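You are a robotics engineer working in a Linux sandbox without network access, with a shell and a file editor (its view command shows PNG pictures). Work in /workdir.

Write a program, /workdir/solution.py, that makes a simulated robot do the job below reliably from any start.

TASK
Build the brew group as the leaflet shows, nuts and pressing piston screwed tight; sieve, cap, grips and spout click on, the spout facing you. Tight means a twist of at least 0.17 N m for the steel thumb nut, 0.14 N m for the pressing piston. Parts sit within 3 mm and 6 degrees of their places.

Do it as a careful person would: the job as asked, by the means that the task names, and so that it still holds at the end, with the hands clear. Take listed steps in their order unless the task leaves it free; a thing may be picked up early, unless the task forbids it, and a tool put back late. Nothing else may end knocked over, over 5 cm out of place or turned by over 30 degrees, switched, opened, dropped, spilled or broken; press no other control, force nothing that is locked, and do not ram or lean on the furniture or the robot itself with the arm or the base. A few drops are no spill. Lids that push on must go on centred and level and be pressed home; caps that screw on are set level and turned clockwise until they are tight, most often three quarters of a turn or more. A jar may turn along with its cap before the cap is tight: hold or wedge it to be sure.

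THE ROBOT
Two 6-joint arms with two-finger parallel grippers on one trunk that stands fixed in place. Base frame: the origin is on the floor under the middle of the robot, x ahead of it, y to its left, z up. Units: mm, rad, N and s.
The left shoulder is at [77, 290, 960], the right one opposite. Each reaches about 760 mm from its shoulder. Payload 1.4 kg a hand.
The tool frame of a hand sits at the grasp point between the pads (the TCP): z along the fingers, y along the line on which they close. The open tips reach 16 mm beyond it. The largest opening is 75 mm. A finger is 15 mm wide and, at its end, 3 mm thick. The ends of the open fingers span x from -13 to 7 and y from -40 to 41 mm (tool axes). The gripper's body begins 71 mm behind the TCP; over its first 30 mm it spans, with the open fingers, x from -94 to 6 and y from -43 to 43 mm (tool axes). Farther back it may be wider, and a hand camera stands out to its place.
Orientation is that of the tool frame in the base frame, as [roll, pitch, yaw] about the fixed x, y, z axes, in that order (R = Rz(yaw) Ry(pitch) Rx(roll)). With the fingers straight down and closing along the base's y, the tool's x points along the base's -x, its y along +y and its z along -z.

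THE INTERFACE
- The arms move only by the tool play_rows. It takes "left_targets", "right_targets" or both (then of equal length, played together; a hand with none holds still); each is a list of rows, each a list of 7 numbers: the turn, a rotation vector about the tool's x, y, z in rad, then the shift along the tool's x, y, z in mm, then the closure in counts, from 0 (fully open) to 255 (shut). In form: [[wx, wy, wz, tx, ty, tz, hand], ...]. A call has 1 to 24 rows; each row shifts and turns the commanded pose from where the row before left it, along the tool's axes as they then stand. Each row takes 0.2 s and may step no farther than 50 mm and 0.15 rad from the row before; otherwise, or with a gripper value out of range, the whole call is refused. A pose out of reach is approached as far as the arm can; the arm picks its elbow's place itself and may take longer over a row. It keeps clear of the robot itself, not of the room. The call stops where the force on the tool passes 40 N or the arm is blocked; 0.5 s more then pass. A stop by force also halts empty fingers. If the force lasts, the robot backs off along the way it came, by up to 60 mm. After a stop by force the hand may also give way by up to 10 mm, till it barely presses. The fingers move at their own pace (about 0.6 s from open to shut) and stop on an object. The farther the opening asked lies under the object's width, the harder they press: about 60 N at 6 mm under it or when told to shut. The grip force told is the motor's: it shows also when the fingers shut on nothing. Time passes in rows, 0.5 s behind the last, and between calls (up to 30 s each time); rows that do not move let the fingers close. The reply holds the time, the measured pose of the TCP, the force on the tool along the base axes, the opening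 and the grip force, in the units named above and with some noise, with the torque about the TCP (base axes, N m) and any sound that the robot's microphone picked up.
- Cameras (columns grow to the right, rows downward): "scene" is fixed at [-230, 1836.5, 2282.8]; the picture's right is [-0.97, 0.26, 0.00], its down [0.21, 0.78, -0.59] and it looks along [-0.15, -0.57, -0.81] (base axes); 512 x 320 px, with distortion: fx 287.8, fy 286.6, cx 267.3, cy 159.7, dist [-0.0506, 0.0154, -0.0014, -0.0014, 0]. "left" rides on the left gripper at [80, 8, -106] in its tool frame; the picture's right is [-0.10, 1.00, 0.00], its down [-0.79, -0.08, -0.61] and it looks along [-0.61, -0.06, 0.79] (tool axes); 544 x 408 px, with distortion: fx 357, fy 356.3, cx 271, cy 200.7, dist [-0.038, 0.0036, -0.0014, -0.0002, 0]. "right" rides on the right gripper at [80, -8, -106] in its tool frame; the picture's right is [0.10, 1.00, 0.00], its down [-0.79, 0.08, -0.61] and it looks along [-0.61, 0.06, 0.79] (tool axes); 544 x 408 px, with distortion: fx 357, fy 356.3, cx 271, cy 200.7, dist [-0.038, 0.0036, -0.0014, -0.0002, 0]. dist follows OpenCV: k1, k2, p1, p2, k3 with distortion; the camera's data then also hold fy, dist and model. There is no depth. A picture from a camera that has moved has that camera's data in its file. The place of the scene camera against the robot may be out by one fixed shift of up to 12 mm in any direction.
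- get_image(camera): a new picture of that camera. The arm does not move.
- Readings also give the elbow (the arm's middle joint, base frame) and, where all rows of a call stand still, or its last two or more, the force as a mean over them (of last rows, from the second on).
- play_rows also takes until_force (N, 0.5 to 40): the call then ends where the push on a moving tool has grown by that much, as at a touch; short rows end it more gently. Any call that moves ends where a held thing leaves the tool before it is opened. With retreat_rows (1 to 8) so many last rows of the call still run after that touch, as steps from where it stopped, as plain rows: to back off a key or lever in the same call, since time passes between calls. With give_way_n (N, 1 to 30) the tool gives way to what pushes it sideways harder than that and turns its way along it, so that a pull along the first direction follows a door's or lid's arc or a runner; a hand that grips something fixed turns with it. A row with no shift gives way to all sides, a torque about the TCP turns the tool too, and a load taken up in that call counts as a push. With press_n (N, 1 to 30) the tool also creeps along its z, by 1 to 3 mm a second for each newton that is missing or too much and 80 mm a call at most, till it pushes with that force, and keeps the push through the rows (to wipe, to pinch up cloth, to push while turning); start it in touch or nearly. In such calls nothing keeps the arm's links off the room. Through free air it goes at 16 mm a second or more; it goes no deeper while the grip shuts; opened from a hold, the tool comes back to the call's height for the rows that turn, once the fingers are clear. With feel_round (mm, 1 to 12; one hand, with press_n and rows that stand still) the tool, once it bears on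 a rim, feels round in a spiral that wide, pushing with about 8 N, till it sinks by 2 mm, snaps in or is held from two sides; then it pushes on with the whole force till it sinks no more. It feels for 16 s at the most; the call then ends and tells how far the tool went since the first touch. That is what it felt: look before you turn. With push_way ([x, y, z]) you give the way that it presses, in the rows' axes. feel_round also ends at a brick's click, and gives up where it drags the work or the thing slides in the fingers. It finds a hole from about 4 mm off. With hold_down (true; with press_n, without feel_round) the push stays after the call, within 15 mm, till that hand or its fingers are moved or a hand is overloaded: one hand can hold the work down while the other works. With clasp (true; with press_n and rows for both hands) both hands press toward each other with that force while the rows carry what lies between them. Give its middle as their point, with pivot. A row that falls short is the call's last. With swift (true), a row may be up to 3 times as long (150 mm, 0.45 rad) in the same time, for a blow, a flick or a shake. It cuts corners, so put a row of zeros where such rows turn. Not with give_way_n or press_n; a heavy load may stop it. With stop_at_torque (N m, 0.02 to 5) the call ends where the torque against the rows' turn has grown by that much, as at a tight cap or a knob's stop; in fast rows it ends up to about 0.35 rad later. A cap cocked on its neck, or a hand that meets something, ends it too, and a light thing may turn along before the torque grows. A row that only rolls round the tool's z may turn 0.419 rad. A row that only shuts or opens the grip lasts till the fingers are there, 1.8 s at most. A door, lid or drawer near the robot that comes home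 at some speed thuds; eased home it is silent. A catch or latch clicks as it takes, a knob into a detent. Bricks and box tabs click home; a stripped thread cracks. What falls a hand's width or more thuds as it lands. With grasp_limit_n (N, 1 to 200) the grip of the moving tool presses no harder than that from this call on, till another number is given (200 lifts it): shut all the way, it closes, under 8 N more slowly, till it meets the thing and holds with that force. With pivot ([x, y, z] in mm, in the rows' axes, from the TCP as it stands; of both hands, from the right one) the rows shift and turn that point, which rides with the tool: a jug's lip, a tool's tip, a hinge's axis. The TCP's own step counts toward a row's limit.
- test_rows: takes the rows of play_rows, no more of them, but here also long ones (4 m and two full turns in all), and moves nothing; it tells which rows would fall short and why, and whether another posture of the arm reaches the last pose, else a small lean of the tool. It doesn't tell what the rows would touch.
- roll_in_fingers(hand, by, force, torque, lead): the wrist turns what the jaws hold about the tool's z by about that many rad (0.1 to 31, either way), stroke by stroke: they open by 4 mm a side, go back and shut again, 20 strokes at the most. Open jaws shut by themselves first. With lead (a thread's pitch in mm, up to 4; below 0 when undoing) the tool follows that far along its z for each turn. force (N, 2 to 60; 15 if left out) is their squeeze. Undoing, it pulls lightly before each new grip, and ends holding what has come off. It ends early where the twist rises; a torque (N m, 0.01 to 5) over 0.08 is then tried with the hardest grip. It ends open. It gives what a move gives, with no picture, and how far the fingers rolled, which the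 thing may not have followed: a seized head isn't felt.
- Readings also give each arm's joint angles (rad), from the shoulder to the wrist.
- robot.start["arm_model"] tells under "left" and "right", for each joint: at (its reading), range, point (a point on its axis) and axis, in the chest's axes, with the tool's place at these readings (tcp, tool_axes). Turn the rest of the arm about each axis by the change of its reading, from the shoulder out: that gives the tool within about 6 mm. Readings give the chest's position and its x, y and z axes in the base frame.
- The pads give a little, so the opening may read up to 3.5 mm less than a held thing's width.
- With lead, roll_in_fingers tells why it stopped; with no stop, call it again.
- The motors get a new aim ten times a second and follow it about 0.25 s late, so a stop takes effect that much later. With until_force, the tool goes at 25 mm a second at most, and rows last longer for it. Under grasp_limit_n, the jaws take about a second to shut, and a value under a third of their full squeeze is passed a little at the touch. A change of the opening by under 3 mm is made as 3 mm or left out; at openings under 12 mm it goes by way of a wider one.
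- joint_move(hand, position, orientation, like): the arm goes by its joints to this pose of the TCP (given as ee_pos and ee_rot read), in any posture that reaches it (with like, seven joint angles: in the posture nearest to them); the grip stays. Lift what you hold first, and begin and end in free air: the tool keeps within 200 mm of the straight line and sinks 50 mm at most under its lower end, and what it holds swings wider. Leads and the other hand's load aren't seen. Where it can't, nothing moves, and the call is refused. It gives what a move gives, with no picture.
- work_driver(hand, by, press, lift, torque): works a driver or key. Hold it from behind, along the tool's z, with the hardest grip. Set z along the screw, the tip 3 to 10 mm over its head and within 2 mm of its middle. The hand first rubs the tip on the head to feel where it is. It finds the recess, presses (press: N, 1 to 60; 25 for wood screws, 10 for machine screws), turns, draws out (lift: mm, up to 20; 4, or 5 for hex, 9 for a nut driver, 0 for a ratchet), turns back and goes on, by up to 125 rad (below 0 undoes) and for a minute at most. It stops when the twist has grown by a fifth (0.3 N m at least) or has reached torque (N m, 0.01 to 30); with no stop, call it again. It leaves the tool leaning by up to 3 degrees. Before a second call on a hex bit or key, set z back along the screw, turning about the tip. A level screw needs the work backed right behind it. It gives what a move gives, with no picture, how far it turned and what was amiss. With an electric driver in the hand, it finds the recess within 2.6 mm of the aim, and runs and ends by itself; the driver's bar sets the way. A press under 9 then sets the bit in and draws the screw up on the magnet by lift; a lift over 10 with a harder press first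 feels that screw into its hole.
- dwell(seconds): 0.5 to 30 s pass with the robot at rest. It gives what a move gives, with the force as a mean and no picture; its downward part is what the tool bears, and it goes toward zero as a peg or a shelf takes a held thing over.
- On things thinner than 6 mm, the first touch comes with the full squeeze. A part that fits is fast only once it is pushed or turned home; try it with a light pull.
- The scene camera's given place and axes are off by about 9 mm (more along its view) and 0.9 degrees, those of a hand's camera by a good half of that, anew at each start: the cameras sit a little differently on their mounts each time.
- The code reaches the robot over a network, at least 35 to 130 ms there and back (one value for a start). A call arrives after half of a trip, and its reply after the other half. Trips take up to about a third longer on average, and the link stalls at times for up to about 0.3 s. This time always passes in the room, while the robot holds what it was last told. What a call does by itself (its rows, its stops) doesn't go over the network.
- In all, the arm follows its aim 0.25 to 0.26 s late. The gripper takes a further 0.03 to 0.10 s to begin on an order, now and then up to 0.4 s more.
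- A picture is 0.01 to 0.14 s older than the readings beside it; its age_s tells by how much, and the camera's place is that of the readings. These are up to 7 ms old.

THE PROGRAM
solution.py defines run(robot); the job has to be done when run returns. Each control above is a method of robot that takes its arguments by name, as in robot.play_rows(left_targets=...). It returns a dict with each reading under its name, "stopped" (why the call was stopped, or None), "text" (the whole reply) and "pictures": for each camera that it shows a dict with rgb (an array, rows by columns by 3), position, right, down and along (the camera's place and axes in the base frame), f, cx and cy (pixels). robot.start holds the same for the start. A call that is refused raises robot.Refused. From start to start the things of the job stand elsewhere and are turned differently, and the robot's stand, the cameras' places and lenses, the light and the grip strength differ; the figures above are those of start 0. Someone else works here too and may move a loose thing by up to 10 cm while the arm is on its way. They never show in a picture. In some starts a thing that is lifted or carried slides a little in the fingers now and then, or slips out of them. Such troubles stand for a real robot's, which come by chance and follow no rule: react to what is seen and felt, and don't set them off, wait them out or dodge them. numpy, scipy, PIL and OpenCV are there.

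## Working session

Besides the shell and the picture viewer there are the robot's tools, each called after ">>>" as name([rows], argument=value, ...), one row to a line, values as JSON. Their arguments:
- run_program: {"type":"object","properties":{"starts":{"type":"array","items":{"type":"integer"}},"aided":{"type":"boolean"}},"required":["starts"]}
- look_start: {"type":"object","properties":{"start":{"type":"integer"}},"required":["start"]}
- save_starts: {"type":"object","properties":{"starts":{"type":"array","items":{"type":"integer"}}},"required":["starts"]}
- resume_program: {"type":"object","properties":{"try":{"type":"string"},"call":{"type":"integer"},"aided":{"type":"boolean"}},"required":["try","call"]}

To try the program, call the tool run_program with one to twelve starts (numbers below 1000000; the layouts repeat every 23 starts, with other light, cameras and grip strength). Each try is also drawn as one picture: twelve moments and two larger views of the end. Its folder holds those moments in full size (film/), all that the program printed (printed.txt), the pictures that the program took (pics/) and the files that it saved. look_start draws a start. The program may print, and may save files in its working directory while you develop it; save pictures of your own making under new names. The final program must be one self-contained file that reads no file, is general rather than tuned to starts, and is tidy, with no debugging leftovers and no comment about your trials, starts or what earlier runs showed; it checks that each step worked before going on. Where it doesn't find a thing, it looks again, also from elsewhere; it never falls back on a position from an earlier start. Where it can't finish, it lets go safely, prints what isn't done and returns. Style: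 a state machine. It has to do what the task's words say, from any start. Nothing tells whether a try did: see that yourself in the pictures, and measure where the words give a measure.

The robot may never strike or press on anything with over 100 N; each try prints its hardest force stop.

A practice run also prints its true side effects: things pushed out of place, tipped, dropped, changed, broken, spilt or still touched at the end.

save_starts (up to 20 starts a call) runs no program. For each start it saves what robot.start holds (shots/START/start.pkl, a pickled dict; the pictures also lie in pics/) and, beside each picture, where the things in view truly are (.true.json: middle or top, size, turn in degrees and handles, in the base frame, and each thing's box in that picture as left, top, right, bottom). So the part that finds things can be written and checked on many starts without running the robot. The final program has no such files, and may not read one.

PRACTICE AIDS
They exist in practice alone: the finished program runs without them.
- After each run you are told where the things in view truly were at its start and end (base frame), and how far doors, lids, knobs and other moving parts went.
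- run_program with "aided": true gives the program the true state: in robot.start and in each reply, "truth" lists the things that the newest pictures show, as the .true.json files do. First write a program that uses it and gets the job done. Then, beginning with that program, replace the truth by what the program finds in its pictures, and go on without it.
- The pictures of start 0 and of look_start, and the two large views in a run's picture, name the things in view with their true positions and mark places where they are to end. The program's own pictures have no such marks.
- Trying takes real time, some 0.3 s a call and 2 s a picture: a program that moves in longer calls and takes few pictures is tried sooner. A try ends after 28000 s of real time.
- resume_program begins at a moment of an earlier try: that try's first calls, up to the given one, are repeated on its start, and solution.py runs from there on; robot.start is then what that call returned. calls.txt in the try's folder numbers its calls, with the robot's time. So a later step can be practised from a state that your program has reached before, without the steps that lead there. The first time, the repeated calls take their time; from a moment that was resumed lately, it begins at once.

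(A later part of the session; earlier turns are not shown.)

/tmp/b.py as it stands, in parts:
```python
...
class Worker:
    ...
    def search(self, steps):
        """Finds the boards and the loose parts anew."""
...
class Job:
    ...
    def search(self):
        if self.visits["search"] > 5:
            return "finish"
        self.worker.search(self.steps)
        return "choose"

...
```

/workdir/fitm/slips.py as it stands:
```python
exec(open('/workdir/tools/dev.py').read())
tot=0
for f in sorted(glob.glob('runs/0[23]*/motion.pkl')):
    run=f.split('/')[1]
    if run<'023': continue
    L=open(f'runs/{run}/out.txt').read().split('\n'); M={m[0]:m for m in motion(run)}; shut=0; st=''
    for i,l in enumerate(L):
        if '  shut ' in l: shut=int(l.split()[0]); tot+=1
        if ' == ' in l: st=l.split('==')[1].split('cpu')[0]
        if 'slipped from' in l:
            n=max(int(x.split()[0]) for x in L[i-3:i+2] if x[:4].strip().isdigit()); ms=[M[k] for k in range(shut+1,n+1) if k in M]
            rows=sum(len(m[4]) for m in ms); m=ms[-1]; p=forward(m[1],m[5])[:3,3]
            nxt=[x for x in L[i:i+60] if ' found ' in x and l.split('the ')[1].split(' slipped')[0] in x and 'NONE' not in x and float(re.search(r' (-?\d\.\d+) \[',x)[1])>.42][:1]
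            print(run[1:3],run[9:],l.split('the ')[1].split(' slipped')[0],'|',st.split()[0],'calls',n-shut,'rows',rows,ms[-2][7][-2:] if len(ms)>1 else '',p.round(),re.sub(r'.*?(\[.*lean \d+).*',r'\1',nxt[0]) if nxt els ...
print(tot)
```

```bash
cd /workdir && cat > tools/c.py <<'E'
import sys,re
run=sys.argv[1]; lo,hi=(int(sys.argv[2]),int(sys.argv[3])) if len(sys.argv)>2 else (100,9999); kind=''; n=0
for l in open(f'/workdir/runs/{run}/out.txt'):
    m=re.match(r'\s*(\d+) == (\w+) (.*?) ?cpu',l)
    if m: kind=m[3]; n=int(m[1]); continue
    if not lo<=n<=hi: continue
    if re.search('LETGO|plan|SKIP|shove|Error| take',l) or 'Trouble' in l and 'slipped' not in l or re.search('(found|misfit) '+kind,l):
        l=re.sub(r'mine \[.*?\] |true yaw \S+ |yaw \S+ | z \[.*|\[0. 0. 0.\]','',l.replace(kind+' ','')).replace('.0,',',').replace('.0]',']').replace(', ',' ')
        print(re.sub(r'\s+',' ',l).strip()[:130])
E
python3 tools/c.py 032_start105 100 600; python3 tools/c.py 032_start105 720 1200 | grep -v "^[0-9]* take" | head -50
```

```text
156 found 0.65 [388 243 770] lean 0 off [1.5 1.8 0.4] tilt 0
156 plan seat 1.4 left pick20 put20 w30+20
159 take left 0.79 [-1.2 0.2 -0.3]
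164 LETGO present
176 misfit 0.72 [0.52 1 -0.99 0.63 -0.75 -0] true [-0 0 38] tilt 0
180 found 0.68 [675 345 747] lean 90 off [0.8 1.6 -0.1] tilt 120
180 plan bench 7.1 left pick33 put30 w14+12 [ 436. -203. 755.]
183 take left 0.42 [3.4 0.5 1]
191 LETGO lay_down
203 found 0.07 [657 216 766] lean 17 off [-88.3 85.4 -1.5] tilt 79
206 found 0.06 [622 200 746] lean 92 off [-122.7 69 -21.2] tilt 79
210 found 0.05 [709 164 771] lean 145 off [-35.7 33.3 3.9] tilt 79
212 found NONE
215 found 0.05 [621 198 746] lean 89 off [-123.6 66.8 -21.2] tilt 79
251 found 0.3 [721 111 771] lean 150 off [-24.3 -20 3.5] tilt 79
251 found 0.26 [731 117 773] lean 164 off [-13.6 -14.4 5.7] tilt 79
251 SKIP
285 plan seat 2.3 left pick0 put0 w6+20
288 take left 0.69 [0.59 0.64 0.22]
296 LETGO present
309 found 0.5 [417 16 743] lean 0 off [-7.3 10.4 -12] tilt 180
311 found 0.45 [418 12 743] lean 0 off [-5.7 6.5 -12] tilt 180
311 plan bench 3.1 left pick10 put10 w6+20 [452. 500. 740.]
314 take left 0.11 [5.2 0.7 0.6]
320 found 0.44 [424 6 755] lean 0 off [0.3 0.1 -0.4] tilt 180
320 plan seat 1.1 right pick0 put0 w6+20
322 take right 0.63 [-0.08 0.19 -0.26]
355 misfit 0.55 [0.4 0.5 5.9 -4 17.2 -0] true [1 1 58] tilt 162
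372 misfit 0.53 [0.02 -0.64 -0.08 0.14 -0.6 -0.01] true [0 0 53] tilt 180
372 plan seat 1.1 left pick10 put10 w38+20
377 take left 0.58 [-0.44 0.37 -0.13]
381 LETGO present
393 found 0.48 [409 233 762] lean 40 off [1.3 0.9 -0.9] tilt 40
396 found 0.53 [409 233 762] lean 40 off [1 0.7 -0.9] tilt 40
396 plan bench 1.7 left pick10 put20 w38+20 [508. 176. 743.]
398 take left 0.44 [-0.08 0.47 0.01]
410 found 0.45 [509 175 743] lean 0 off [1.2 1.3 0.5] tilt 0
410 plan seat 1.4 left pick10 put10 w38+20
413 take left 0.34 [-0.1 -0.1 -1]
431 misfit 0.63 [0.08 0.02 0.25 -0.76 -0.87 0.15] true [-0 1 60] tilt 0
435 found 0.63 [496 283 770] lean 0 off [1.2 1 -0.2] tilt 0
435 plan seat 0.9 left pick20 put20 w52+12
439 take left 0.71 [-0.3 1.4 -0.7]
445 LETGO present
461 misfit 0.1 [-2.5 3.2 0.5 3.5 1.2 1.1] true [-44 -1.5 52] tilt 22
465 misfit 0.1 [0.6 0.6 -0.9 -3.4 -1.3 -5.3] true [-44 -1.5 52] tilt 22
469 misfit 0.15 [-3.1 2.5 12.3 -4.5 4.6 0.8] true [-44 -1.5 52] tilt 22
474 found 0.61 [373 94 792] lean 22 off [-0.1 0.7 -0.1] tilt 22
478 found 0.47 [373 94 792] lean 22 off [-0 1.1 -0.4] tilt 22
478 plan seat 0.5 left pick10 put20 w52+20
480 take left 0.52 [0.03 0.48 0.44]
510 misfit 0.19 [-0.1 -0.7 -5.4 0.1 -15.4 -0.5] true [1 -1 38] tilt 0
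514 misfit 0.16 [-1.9 1.4 -1.1 0.9 1.4 5.9] true [1 -1 38] tilt 0
518 misfit 0.24 [2.2 0.9 -5.6 -11.6 11.5 6.6] true [1 -1 38] tilt 0
524 found 0.56 [373 49 778] lean 2 off [0.8 0.8 -0.4] tilt 0
524 plan bench 4.2 left pick10 put10 w52+20 [444. 548. 740.]
527 take left 0.52 [0.55 -0.07 0.6]
541 found 0.56 [443 548 762] lean 0 off [0.9 3.6 0.2] tilt 0
541 plan seat 0.2 left pick10 put10 w52+20
543 take left 0.57 [0.18 -0.69 -0.32]
564 misfit 0.68 [-0.59 -0.41 0.08 -0.03 0.09 0.17] true [-1 -0 64] tilt 0
564 plan seat 0.7 left pick10 put10 w13+20
567 take left 0.62 [-1.3 -0.6 0.4]
576 LETGO insert
589 misfit 0.56 [-1.8 -1.6 -1.9 0 -0.6 0] true [39 0.4 91] tilt 0
589 plan seat 0.7 left pick10 put10 w13+20
592 take left 0.57 [0.4 -0.23 0.08]
600 LETGO present
721 plan seat 1.7 left pick30 put30 w6+20
728 LETGO present
740 misfit 0.32 [1.5 -6.7 -8.5 -0.4 -2.7 -1.7] true [34.7 95.3 10] tilt 98
745 misfit 0.41 [6.3 -3.7 -4 -1.4 -2 0] true [34.7 95.3 10] tilt 98
750 misfit 0.33 [3.8 -0.4 7.7 9.4 -10.8 -2.4] true [34.7 95.3 10] tilt 98
Trouble: matmul: Input operand 0 does not have enough dimensions (has 0 gufunc core with signature (n?,k),(k,m?)->(n?,m?) requires
759 misfit 0.26 [7.1 -1.2 0.2 5.5 -13.7 1.4] true [34.7 95.3 10] tilt 98
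763 misfit 0.26 [1.5 -11.3 17 6.7 -25.4 1.2] true [34.7 95.3 10] tilt 98
767 misfit 0.3 [7.7 -1.5 4.3 17.9 -22.5 -3.6] true [34.7 95.3 10] tilt 98
Trouble: matmul: Input operand 0 does not have enough dimensions (has 0 gufunc core with signature (n?,k),(k,m?)->(n?,m?) requires
778 misfit 0.45 [6.1 -2.4 -9.2 20 -24.4 -4] true [34.7 95.3 10] tilt 98
782 misfit 0.34 [8.2 -7.8 6.3 28 -24.6 -1.7] true [34.7 95.3 10] tilt 98
786 misfit 0.38 [7.3 0.6 -10 26.6 -34.3 -7.4] true [34.7 95.3 10] tilt 98
791 found 0.29 [446 9 758] lean 88 off [-20.7 -2.6 7.7] tilt 98
794 found 0.44 [468 15 747] lean 85 off [1.3 3.3 -3.4] tilt 98
796 found 0.61 [626 -81 743] lean 89 off [159.2 -92.6 -6.9] tilt 98
799 found 0.43 [468 12 742] lean 90 off [0.8 0.2 -7.7] tilt 98
802 found 0.38 [467 13 743] lean 89 off [0.3 0.9 -7.5] tilt 98
802 plan bench 10.7 left pick9 put0 w52+20 [456. 530. 743.]
823 found 0.57 [417 562 743] lean 90 off [-0.4 2.3 0.1] tilt 90
823 plan seat 5.3 left pick30 put60 w52+20
829 found 0.69 [418 563 743] lean 90 off [0.6 3.4 0.1] tilt 90
829 plan seat 5.4 left pick30 put60 w52+20
871 misfit 0.72 [-2.9 -2 0.6 -1.6 2.6 0.5] true [57 -0 69] tilt 180
876 misfit 0.74 [0.43 0.04 0.33 0.18 -0.33 0.35] true [57 -0 69] tilt 180
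880 found 0.66 [577 360 801] lean 0 off [5 0.6 -0] tilt 0
880 plan seat 1.7 left pick30 put30 w6+20
891 LETGO present
903 misfit 0.26 [3.1 -9 8.9 2.2 -4.9 -4.1] true [-46.6 74.4 36] tilt 102
908 misfit 0.33 [-0.6 8.8 4.6 16.4 2.7 -13.5] true [-46.6 74.4 36] tilt 102
912 misfit 0.32 [3.9 -9 5.8 2 2.6 -2.9] true [-46.6 74.4 36] tilt 102
920 misfit 0.35 [7.7 -10.5 -0.1 0.3 0.2 -3.2] true [-46.6 74.4 36] tilt 102
924 misfit 0.24 [4.4 -10.8 4.9 2.6 3.5 8.7] true [-46.6 74.4 36] tilt 102
928 misfit 0.32 [14.2 -19.3 16.3 4.6 5.6 7.9] true [57 -0 69] tilt 180
939 misfit 0.26 [5.7 -17.8 15.9 5 11.4 21] true [57 -0 69] tilt 180
943 misfit 0.22 [19.9 -15.2 16.8 4.3 -2.2 2.2] true [57 -0 69] tilt 180
947 misfit 0.22 [13.2 -12.3 14.1 9.5 5.7 8.7] true [57 -0 69] tilt 180
952 found 0.33 [339 71 753] lean 90 off [-32.2 78 -55.8] tilt 180
955 found 0.44 [450 93 774] lean 82 off [1.3 -0.7 -2.1] tilt 102
957 found 0.51 [624 -82 743] lean 90 off [156.6 -93.6 -7] tilt 98
960 found 0.18 [655 -168 810] lean 4 off [187.6 -179.8 59.8] tilt 98
964 found 0.29 [637 -55 743] lean 90 off [169.6 -67.5 -6.9] tilt 98
1003 found 0.39 [627 -73 745] lean 76 off [160.3 -85.2 -4.9] tilt 98
1007 found 0.46 [624 -80 753] lean 84 off [156.9 -92.4 2.5] tilt 98
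1007 plan bench 8.6 left pick46 put30 w52+20 [601. 122. 743.]
1023 found 0.53 [651 -54 746] lean 87 off [184.2 -66.3 -3.9] tilt 98
1026 found 0.48 [654 -51 743] lean 90 off [187 -63.2 -7] tilt 98
1026 plan bench 13.9 right pick42 put30 w52+7 [584. 98. 743.]
1043 found 0.49 [654 -51 743] lean 90 off [187.5 -63.5 -7] tilt 98
1043 plan bench 14.8 right pick42 put30 w52+7 [584. 98. 743.]
```

```bash
cd /workdir && python3 tools/c.py 032_start110 100 960 | grep -v "^[0-9]* take"; python3 fitm/slips.py 2>&1 | tail -22 | cut -c1-150
```

```text
122 found 0.59 [298 180 763] lean 0 off [2.6 1.2 0.6] tilt 0
122 plan seat 1.4 right pick20 put20 w30+20
133 LETGO present
148 misfit 0.19 [1.6 0.7 -1.7 -1.2 -10.3 -0] true [-1534.1 -478.5 -718] tilt 112
152 misfit 0.37 [2.5 -6.8 -0.6 -11.2 0.2 0.2] true [-1534.1 -478.5 -718] tilt 112
Trouble: matmul: Input operand 0 does not have enough dimensions (has 0 gufunc core with signature (n?,k),(k,m?)->(n?,m?) requires
161 misfit 0.23 [-1.7 -1.8 -1.8 -6.9 1.4 0.1] true [-1534.1 -478.5 -718] tilt 112
165 misfit 0.29 [5.6 -4.2 -4 -11.1 0.1 0.2] true [-1534.1 -478.5 -718] tilt 112
169 misfit 0.23 [-1.3 -1.5 -1.9 -6.2 1.3 0] true [-1534.1 -478.5 -718] tilt 112
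174 found 0.18 [524 83 765] lean 66 off [398.3 -1521 743.5] tilt 112
177 found 0.07 [368 180 767] lean 41 off [242.4 -1424.2 745.5] tilt 112
179 found 0.16 [410 55 770] lean 111 off [284 -1549.3 748.4] tilt 112
182 found NONE
184 found 0.05 [555 -96 766] lean 51 off [428.6 -1699.5 743.7] tilt 112
222 found 0.44 [340 427 768] lean 178 off [214 -1177.5 746.3] tilt 112
222 found 0.15 [765 266 763] lean 0 off [639.3 -1337.9 740.5] tilt 112
222 SKIP
227 found 0.77 [313 284 755] lean 90 off [3.4 1.6 0.1] tilt 0
227 plan bench 2.1 left pick0 put0 w14+20 [344. -19. 747.]
234 LETGO lay_down
246 found 0.05 [347 178 755] lean 90 off [52.3 -144 -0.2] tilt 37
249 found 0.77 [298 325 755] lean 90 off [2.7 2.8 -0.3] tilt 37
251 found 0.75 [298 324 755] lean 90 off [3 2.4 -0.1] tilt 37
251 plan seat 1.7 right pick44 put48 w14+20
307 found 0.7 [448 -65 747] lean 90 off [1.2 0.5 0.3] tilt 89
309 found 0.74 [448 -66 747] lean 90 off [1.2 0.4 0.3] tilt 89
309 plan bench 4.4 right pick30 put0 w14+12 [343. 40. 747.]
324 found 0.59 [332 9 747] lean 90 off [1.7 0.2 -0.1] tilt 60
324 plan seat 1.3 right pick42 put48 w14+20
350 misfit 0.14 [-13.2 -0.9 2.3 -10.8 8.7 -0.5] true [5.1 -58.8 18] tilt 63
354 misfit 0.14 [-2.9 -4 -10.4 1.8 3.3 0.2] true [5.1 -58.8 18] tilt 63
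358 misfit 0.13 [-3.5 -3 -7.8 -7.5 -13.4 0.4] true [5.1 -58.8 18] tilt 63
363 found 0.42 [382 45 770] lean 155 off [-28.1 10.6 12.4] tilt 63
366 found 0.43 [382 45 770] lean 155 off [-27.9 10.6 12.4] tilt 63
366 plan bench 7.3 right pick45 put50 w14+20 [308. -48. 756.]
374 found 0.69 [410 35 758] lean 115 off [0.3 1.1 0.1] tilt 63
378 found 0.73 [410 35 758] lean 115 off [0.3 1 0.1] tilt 63
378 plan bench 1.8 left pick43 put60 w14+20 [336. 137. 746.]
392 found 0.74 [378 186 750] lean 95 off [2 0.9 0.1] tilt 90
395 found 0.75 [378 186 750] lean 95 off [2.2 0.9 0.1] tilt 90
395 plan seat 2.0 right pick47 put48 w14+20
484 found 0.75 [327 20 747] lean 90 off [0.7 1.9 -0.1] tilt 90
484 plan seat 1.3 right pick42 put48 w14+20
518 misfit 0.61 [0 0.6 0.1 1.8 0.3 0.2] true [6.2 -13.5 28] tilt 90
565 plan seat 1.5 left pick1 put0 w6+20
573 LETGO present
586 misfit 0.18 [-1.8 -1.8 -7.4 18.8 -0.9 -0.2] true [-9.6 11.3 33] tilt 58
590 misfit 0.15 [-4.3 -3.1 -8.7 -7.2 0.2 0.3] true [-9.6 11.3 33] tilt 58
594 misfit 0.15 [5 1 -10.5 21 -15.5 0.1] true [-9.6 11.3 33] tilt 58
600 found 0.34 [384 39 774] lean 58 off [1.2 -0 0.5] tilt 58
603 found 0.25 [327 93 743] lean 0 off [-56 53.6 -30] tilt 58
605 found 0.37 [384 39 773] lean 58 off [1.1 0.4 0.2] tilt 58
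605 plan bench 2.1 left pick18 put30 w6+7 [492. 164. 743.]
622 found 0.57 [490 165 743] lean 0 off [2.1 0.4 0] tilt 0
622 plan seat 0.1 left pick0 put0 w6+20
648 misfit 0.57 [-1.2 -1.3 -9.4 0.1 0 0.2] true [-1 -1 44] tilt 0
652 misfit 0.57 [-1.1 -1.4 -9.3 -0.1 0.3 -0.3] true [-1 -1 44] tilt 0
656 misfit 0.5 [-1.2 -1.4 -9.4 -0.3 -0 -0.4] true [-1 -1 44] tilt 0
662 found 0.31 [372 31 784] lean 0 off [0.9 1.1 -0.3] tilt 0
666 found 0.31 [372 31 784] lean 0 off [0.9 1.1 -0.3] tilt 0
668 found 0.31 [372 32 784] lean 0 off [0.7 1.5 -0.3] tilt 0
671 found 0.31 [372 32 784] lean 0 off [0.7 1.5 -0.3] tilt 0
674 found 0.33 [371 31 784] lean 0 off [0.2 1.2 -0.3] tilt 0
674 plan bench 2.2 left pick50 put40 w6+20 [ 296. -268. 743.]
699 found 0.62 [297 -270 743] lean 0 off [0.4 -0.8 0.1] tilt 0
699 plan seat 0.0 right pick0 put0 w6+20
722 misfit 0.52 [-1.5 0.1 -9.3 0.2 0 0.1] true [-2 0.1 44] tilt 0
726 misfit 0.58 [-1.7 -0.2 -9.4 -0.4 -0.6 -0.2] true [-2 0.1 44] tilt 0
730 misfit 0.47 [-1.8 -0.2 -9.5 -0.1 -0.2 0.2] true [-2 0.1 44] tilt 0
736 found 0.32 [372 32 784] lean 0 off [-0 1.3 -0.4] tilt 0
739 found 0.32 [372 32 784] lean 0 off [-0 1.2 -0.3] tilt 0
742 found 0.3 [372 32 784] lean 0 off [0.3 0.9 -0.3] tilt 0
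744 found 0.27 [372 31 784] lean 0 off [0.1 0.2 -0.2] tilt 0
746 found 0.24 [373 31 784] lean 0 off [0.6 0.3 -0.3] tilt 0
784 found 0.27 [371 43 773] lean 79 off [-0.8 11.7 -11.4] tilt 0
784 SKIP
788 found 0.68 [429 256 771] lean 0 off [3 1.1 0.6] tilt 0
788 plan seat 0.3 left pick10 put10 w52+20
795 LETGO fetch
807 found 0.68 [436 254 770] lean 0 off [3.2 0.4 0.2] tilt 0
807 plan seat 0.3 left pick10 put10 w52+20
828 misfit 0.64 [-0.87 -0.22 -0.19 -0.14 0.07 -0.13] true [-1 0 64] tilt 0
828 plan seat 0.7 left pick10 put10 w13+20
840 LETGO insert
854 misfit 0.58 [0.43 0.76 0.12 -0.1 -0.32 -0.01] true [40.1 1.6 91] tilt 0
854 plan seat 0.7 left pick10 put10 w13+20
871 LETGO insert
884 misfit 0.6 [0.3 -0.6 -1.3 0 0.2 0.1] true [-40 -0.6 91] tilt 0
884 plan seat 0.6 left pick10 put10 w52+20
891 LETGO fetch
903 found 0.63 [625 254 770] lean 85 off [3.4 -1.3 -1] tilt 95
906 found 0.65 [625 254 770] lean 85 off [3.2 -1.1 -0.9] tilt 95
906 plan NONE
911 shove left [597.3 214.6 759.9] [620.3 254.5 759.9] [621.6 253.6 762]
917 found 0.6 [626 284 747] lean 85 off [3.8 -0.1 -0.7] tilt 95
920 found 0.6 [626 284 747] lean 85 off [3.8 -0.2 -0.7] tilt 95
920 plan bench 7.5 left pick15 put10 w52+20 [453. 224. 751.]
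937 found 0.8 [445 277 751] lean 90 off [3 0.4 0.3] tilt 90
937 plan seat 5.0 left pick30 put60 w52+20
958 misfit 0.74 [-4.4 -2.2 -0 -1.6 0.5 1.2] true [54.1 1.1 69] tilt 2
962 misfit 0.72 [0.5 0.3 0.1 -0.2 -2.2 -0.2] true [54.1 1.1 69] tilt 2
32 110 side frame | fetch calls 2 rows 6  [533. 258. 894.] [625.0, 254.0, 770.0] yaw -91 lean 85
32 110 head plate | fetch calls 2 rows 6  [ 594. -301.  817.] [580.0, -252.0, 760.0] yaw 107 lean 10
32 92 ejector piston | present calls 4 rows 31 ['follow', 'play'] [478.  63. 839.] -
32 92 locking pin | lay_down calls 3 rows 17 ['follow', 'play'] [355. 184. 816.] [365.0, 248.0, 755.0] yaw -136 lean 89
32 92 piston ring | fetch calls 2 rows 6  [336. 354. 820.] [340.0, 372.0, 758.0] yaw 6 lean 23
32 92 sieve | present calls 3 rows 30 ['follow', 'play'] [ 328.   91. 1027.] [389.0, 250.0, 758.0] yaw -25 lean 177
32 92 sieve | lay_down calls 4 rows 32 ['follow', 'play'] [323. 524. 791.] [665.0, -82.0, 759.0] yaw 121 lean 106
32 92 sieve | lay_down calls 4 rows 54 ['follow', 'play'] [562.  36. 884.] [665.0, -82.0, 759.0] yaw 121 lean 106
32 92 cylinder | present calls 3 rows 30 ['follow', 'play'] [377.  95. 958.] -
32 92 spring | insert calls 8 rows 41 ['follow', 'play'] [376.  11. 948.] -
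32 92 spring | present calls 3 rows 18 ['follow', 'play'] [374.  89. 962.] -
32 92 side frame | fetch calls 2 rows 6  [526. 266. 895.] [501.0, 227.0, 758.0] yaw -94 lean 76
32 97 ejector piston | present calls 3 rows 28 ['follow', 'play'] [423. 255. 897.] [538.0, 271.0, 762.0] yaw -105 lean 113
32 97 locking pin | fetch calls 2 rows 6  [306. 364. 811.] [334.0, 388.0, 754.0] yaw -27 lean 86
32 97 piston ring | present calls 3 rows 26 ['follow', 'play'] [402. 337. 863.] [372.0, 414.0, 754.0] yaw 6 lean 7
32 97 piston ring | present calls 3 rows 24 ['follow', 'play'] [376. 120. 842.] -
32 97 sieve | present calls 3 rows 28 ['follow', 'play'] [414. 175. 897.] [508.0, 208.0, 743.0] yaw 175 lean 180
32 97 cylinder | present calls 3 rows 30 ['follow', 'play'] [369. 257. 942.] [378.0, 265.0, 768.0] yaw 144 lean 16
32 97 spring | present calls 3 rows 19 ['follow', 'play'] [366.  96. 960.] -
32 97 spring | present calls 3 rows 18 ['follow', 'play'] [403. 231. 940.] -
32 97 side frame | present calls 3 rows 30 ['follow', 'play'] [507. 277. 923.] [622.0, 227.0, 743.0] yaw 125 lean 90
765
```

```bash
cd /workdir && python3 fitm/slips.py 2>&1 | grep -v "^32 " | tail -24 | cut -c1-60; python3 - <<'E'
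import cv2,numpy as np
L=[('97',942),('97',495),('97',913),('92',769),('105',410),('92',509)]
ims=[cv2.resize(cv2.imread(f'/workdir/runs/032_start{s}/v{n:04d}.jpg')[:,:840],(700,350)) for s,n in L]
cv2.imwrite('/workdir/pics/a.png',np.vstack([np.hstack(ims[i:i+2]) for i in (0,2,4)]))
E
```

```text
23 16 piston ring | fit calls 3 rows 28 ['follow', 'play'] [
23 16 piston ring | fit calls 3 rows 27 ['follow', 'play'] [
25 10 ejector piston | insert calls 27 rows 158 ['settle', '
25 16 piston ring | fetch calls 3 rows 22 ['follow', 'play']
25 16 piston ring | fetch calls 2 rows 6  [391. 289. 811.] -
25 4 piston ring | fetch calls 2 rows 6  [371. 404. 811.] [3
25 4 piston ring | fetch calls 2 rows 6  [376. 404. 804.] [3
25 4 piston ring | fetch calls 2 rows 6  [376. 403. 805.] -
28 10 thumb nut | present calls 3 rows 24 ['follow', 'play']
28 12 spring | present calls 3 rows 18 ['follow', 'play'] [4
28 13 piston ring | present calls 3 rows 27 ['follow', 'play
28 14 thumb nut | fetch calls 2 rows 6  [ 521. -222.  811.] 
30 26 cylinder | present calls 3 rows 30 ['follow', 'play'] 
30 28 cap | fetch calls 4 rows 31 ['follow', 'play'] [454. -
30 28 spout | present calls 3 rows 20 ['follow', 'play'] [41
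30 37 spring | present calls 3 rows 18 ['follow', 'play'] [4
30 37 thumb nut | present calls 3 rows 20 ['follow', 'play']
31 35 head plate | fetch calls 2 rows 6  [ 592. -337.  828.]
31 72 piston ring | present calls 3 rows 28 ['follow', 'play
31 72 side frame | insert calls 14 rows 96 ['settle', 'play'
31 76 piston ring | insert calls 10 rows 93 ['follow', 'play
31 80 plunger | clear_way calls 2 rows 6  [476. -55. 840.] [
31 80 locking pin | present calls 3 rows 30 ['follow', 'play
765
```

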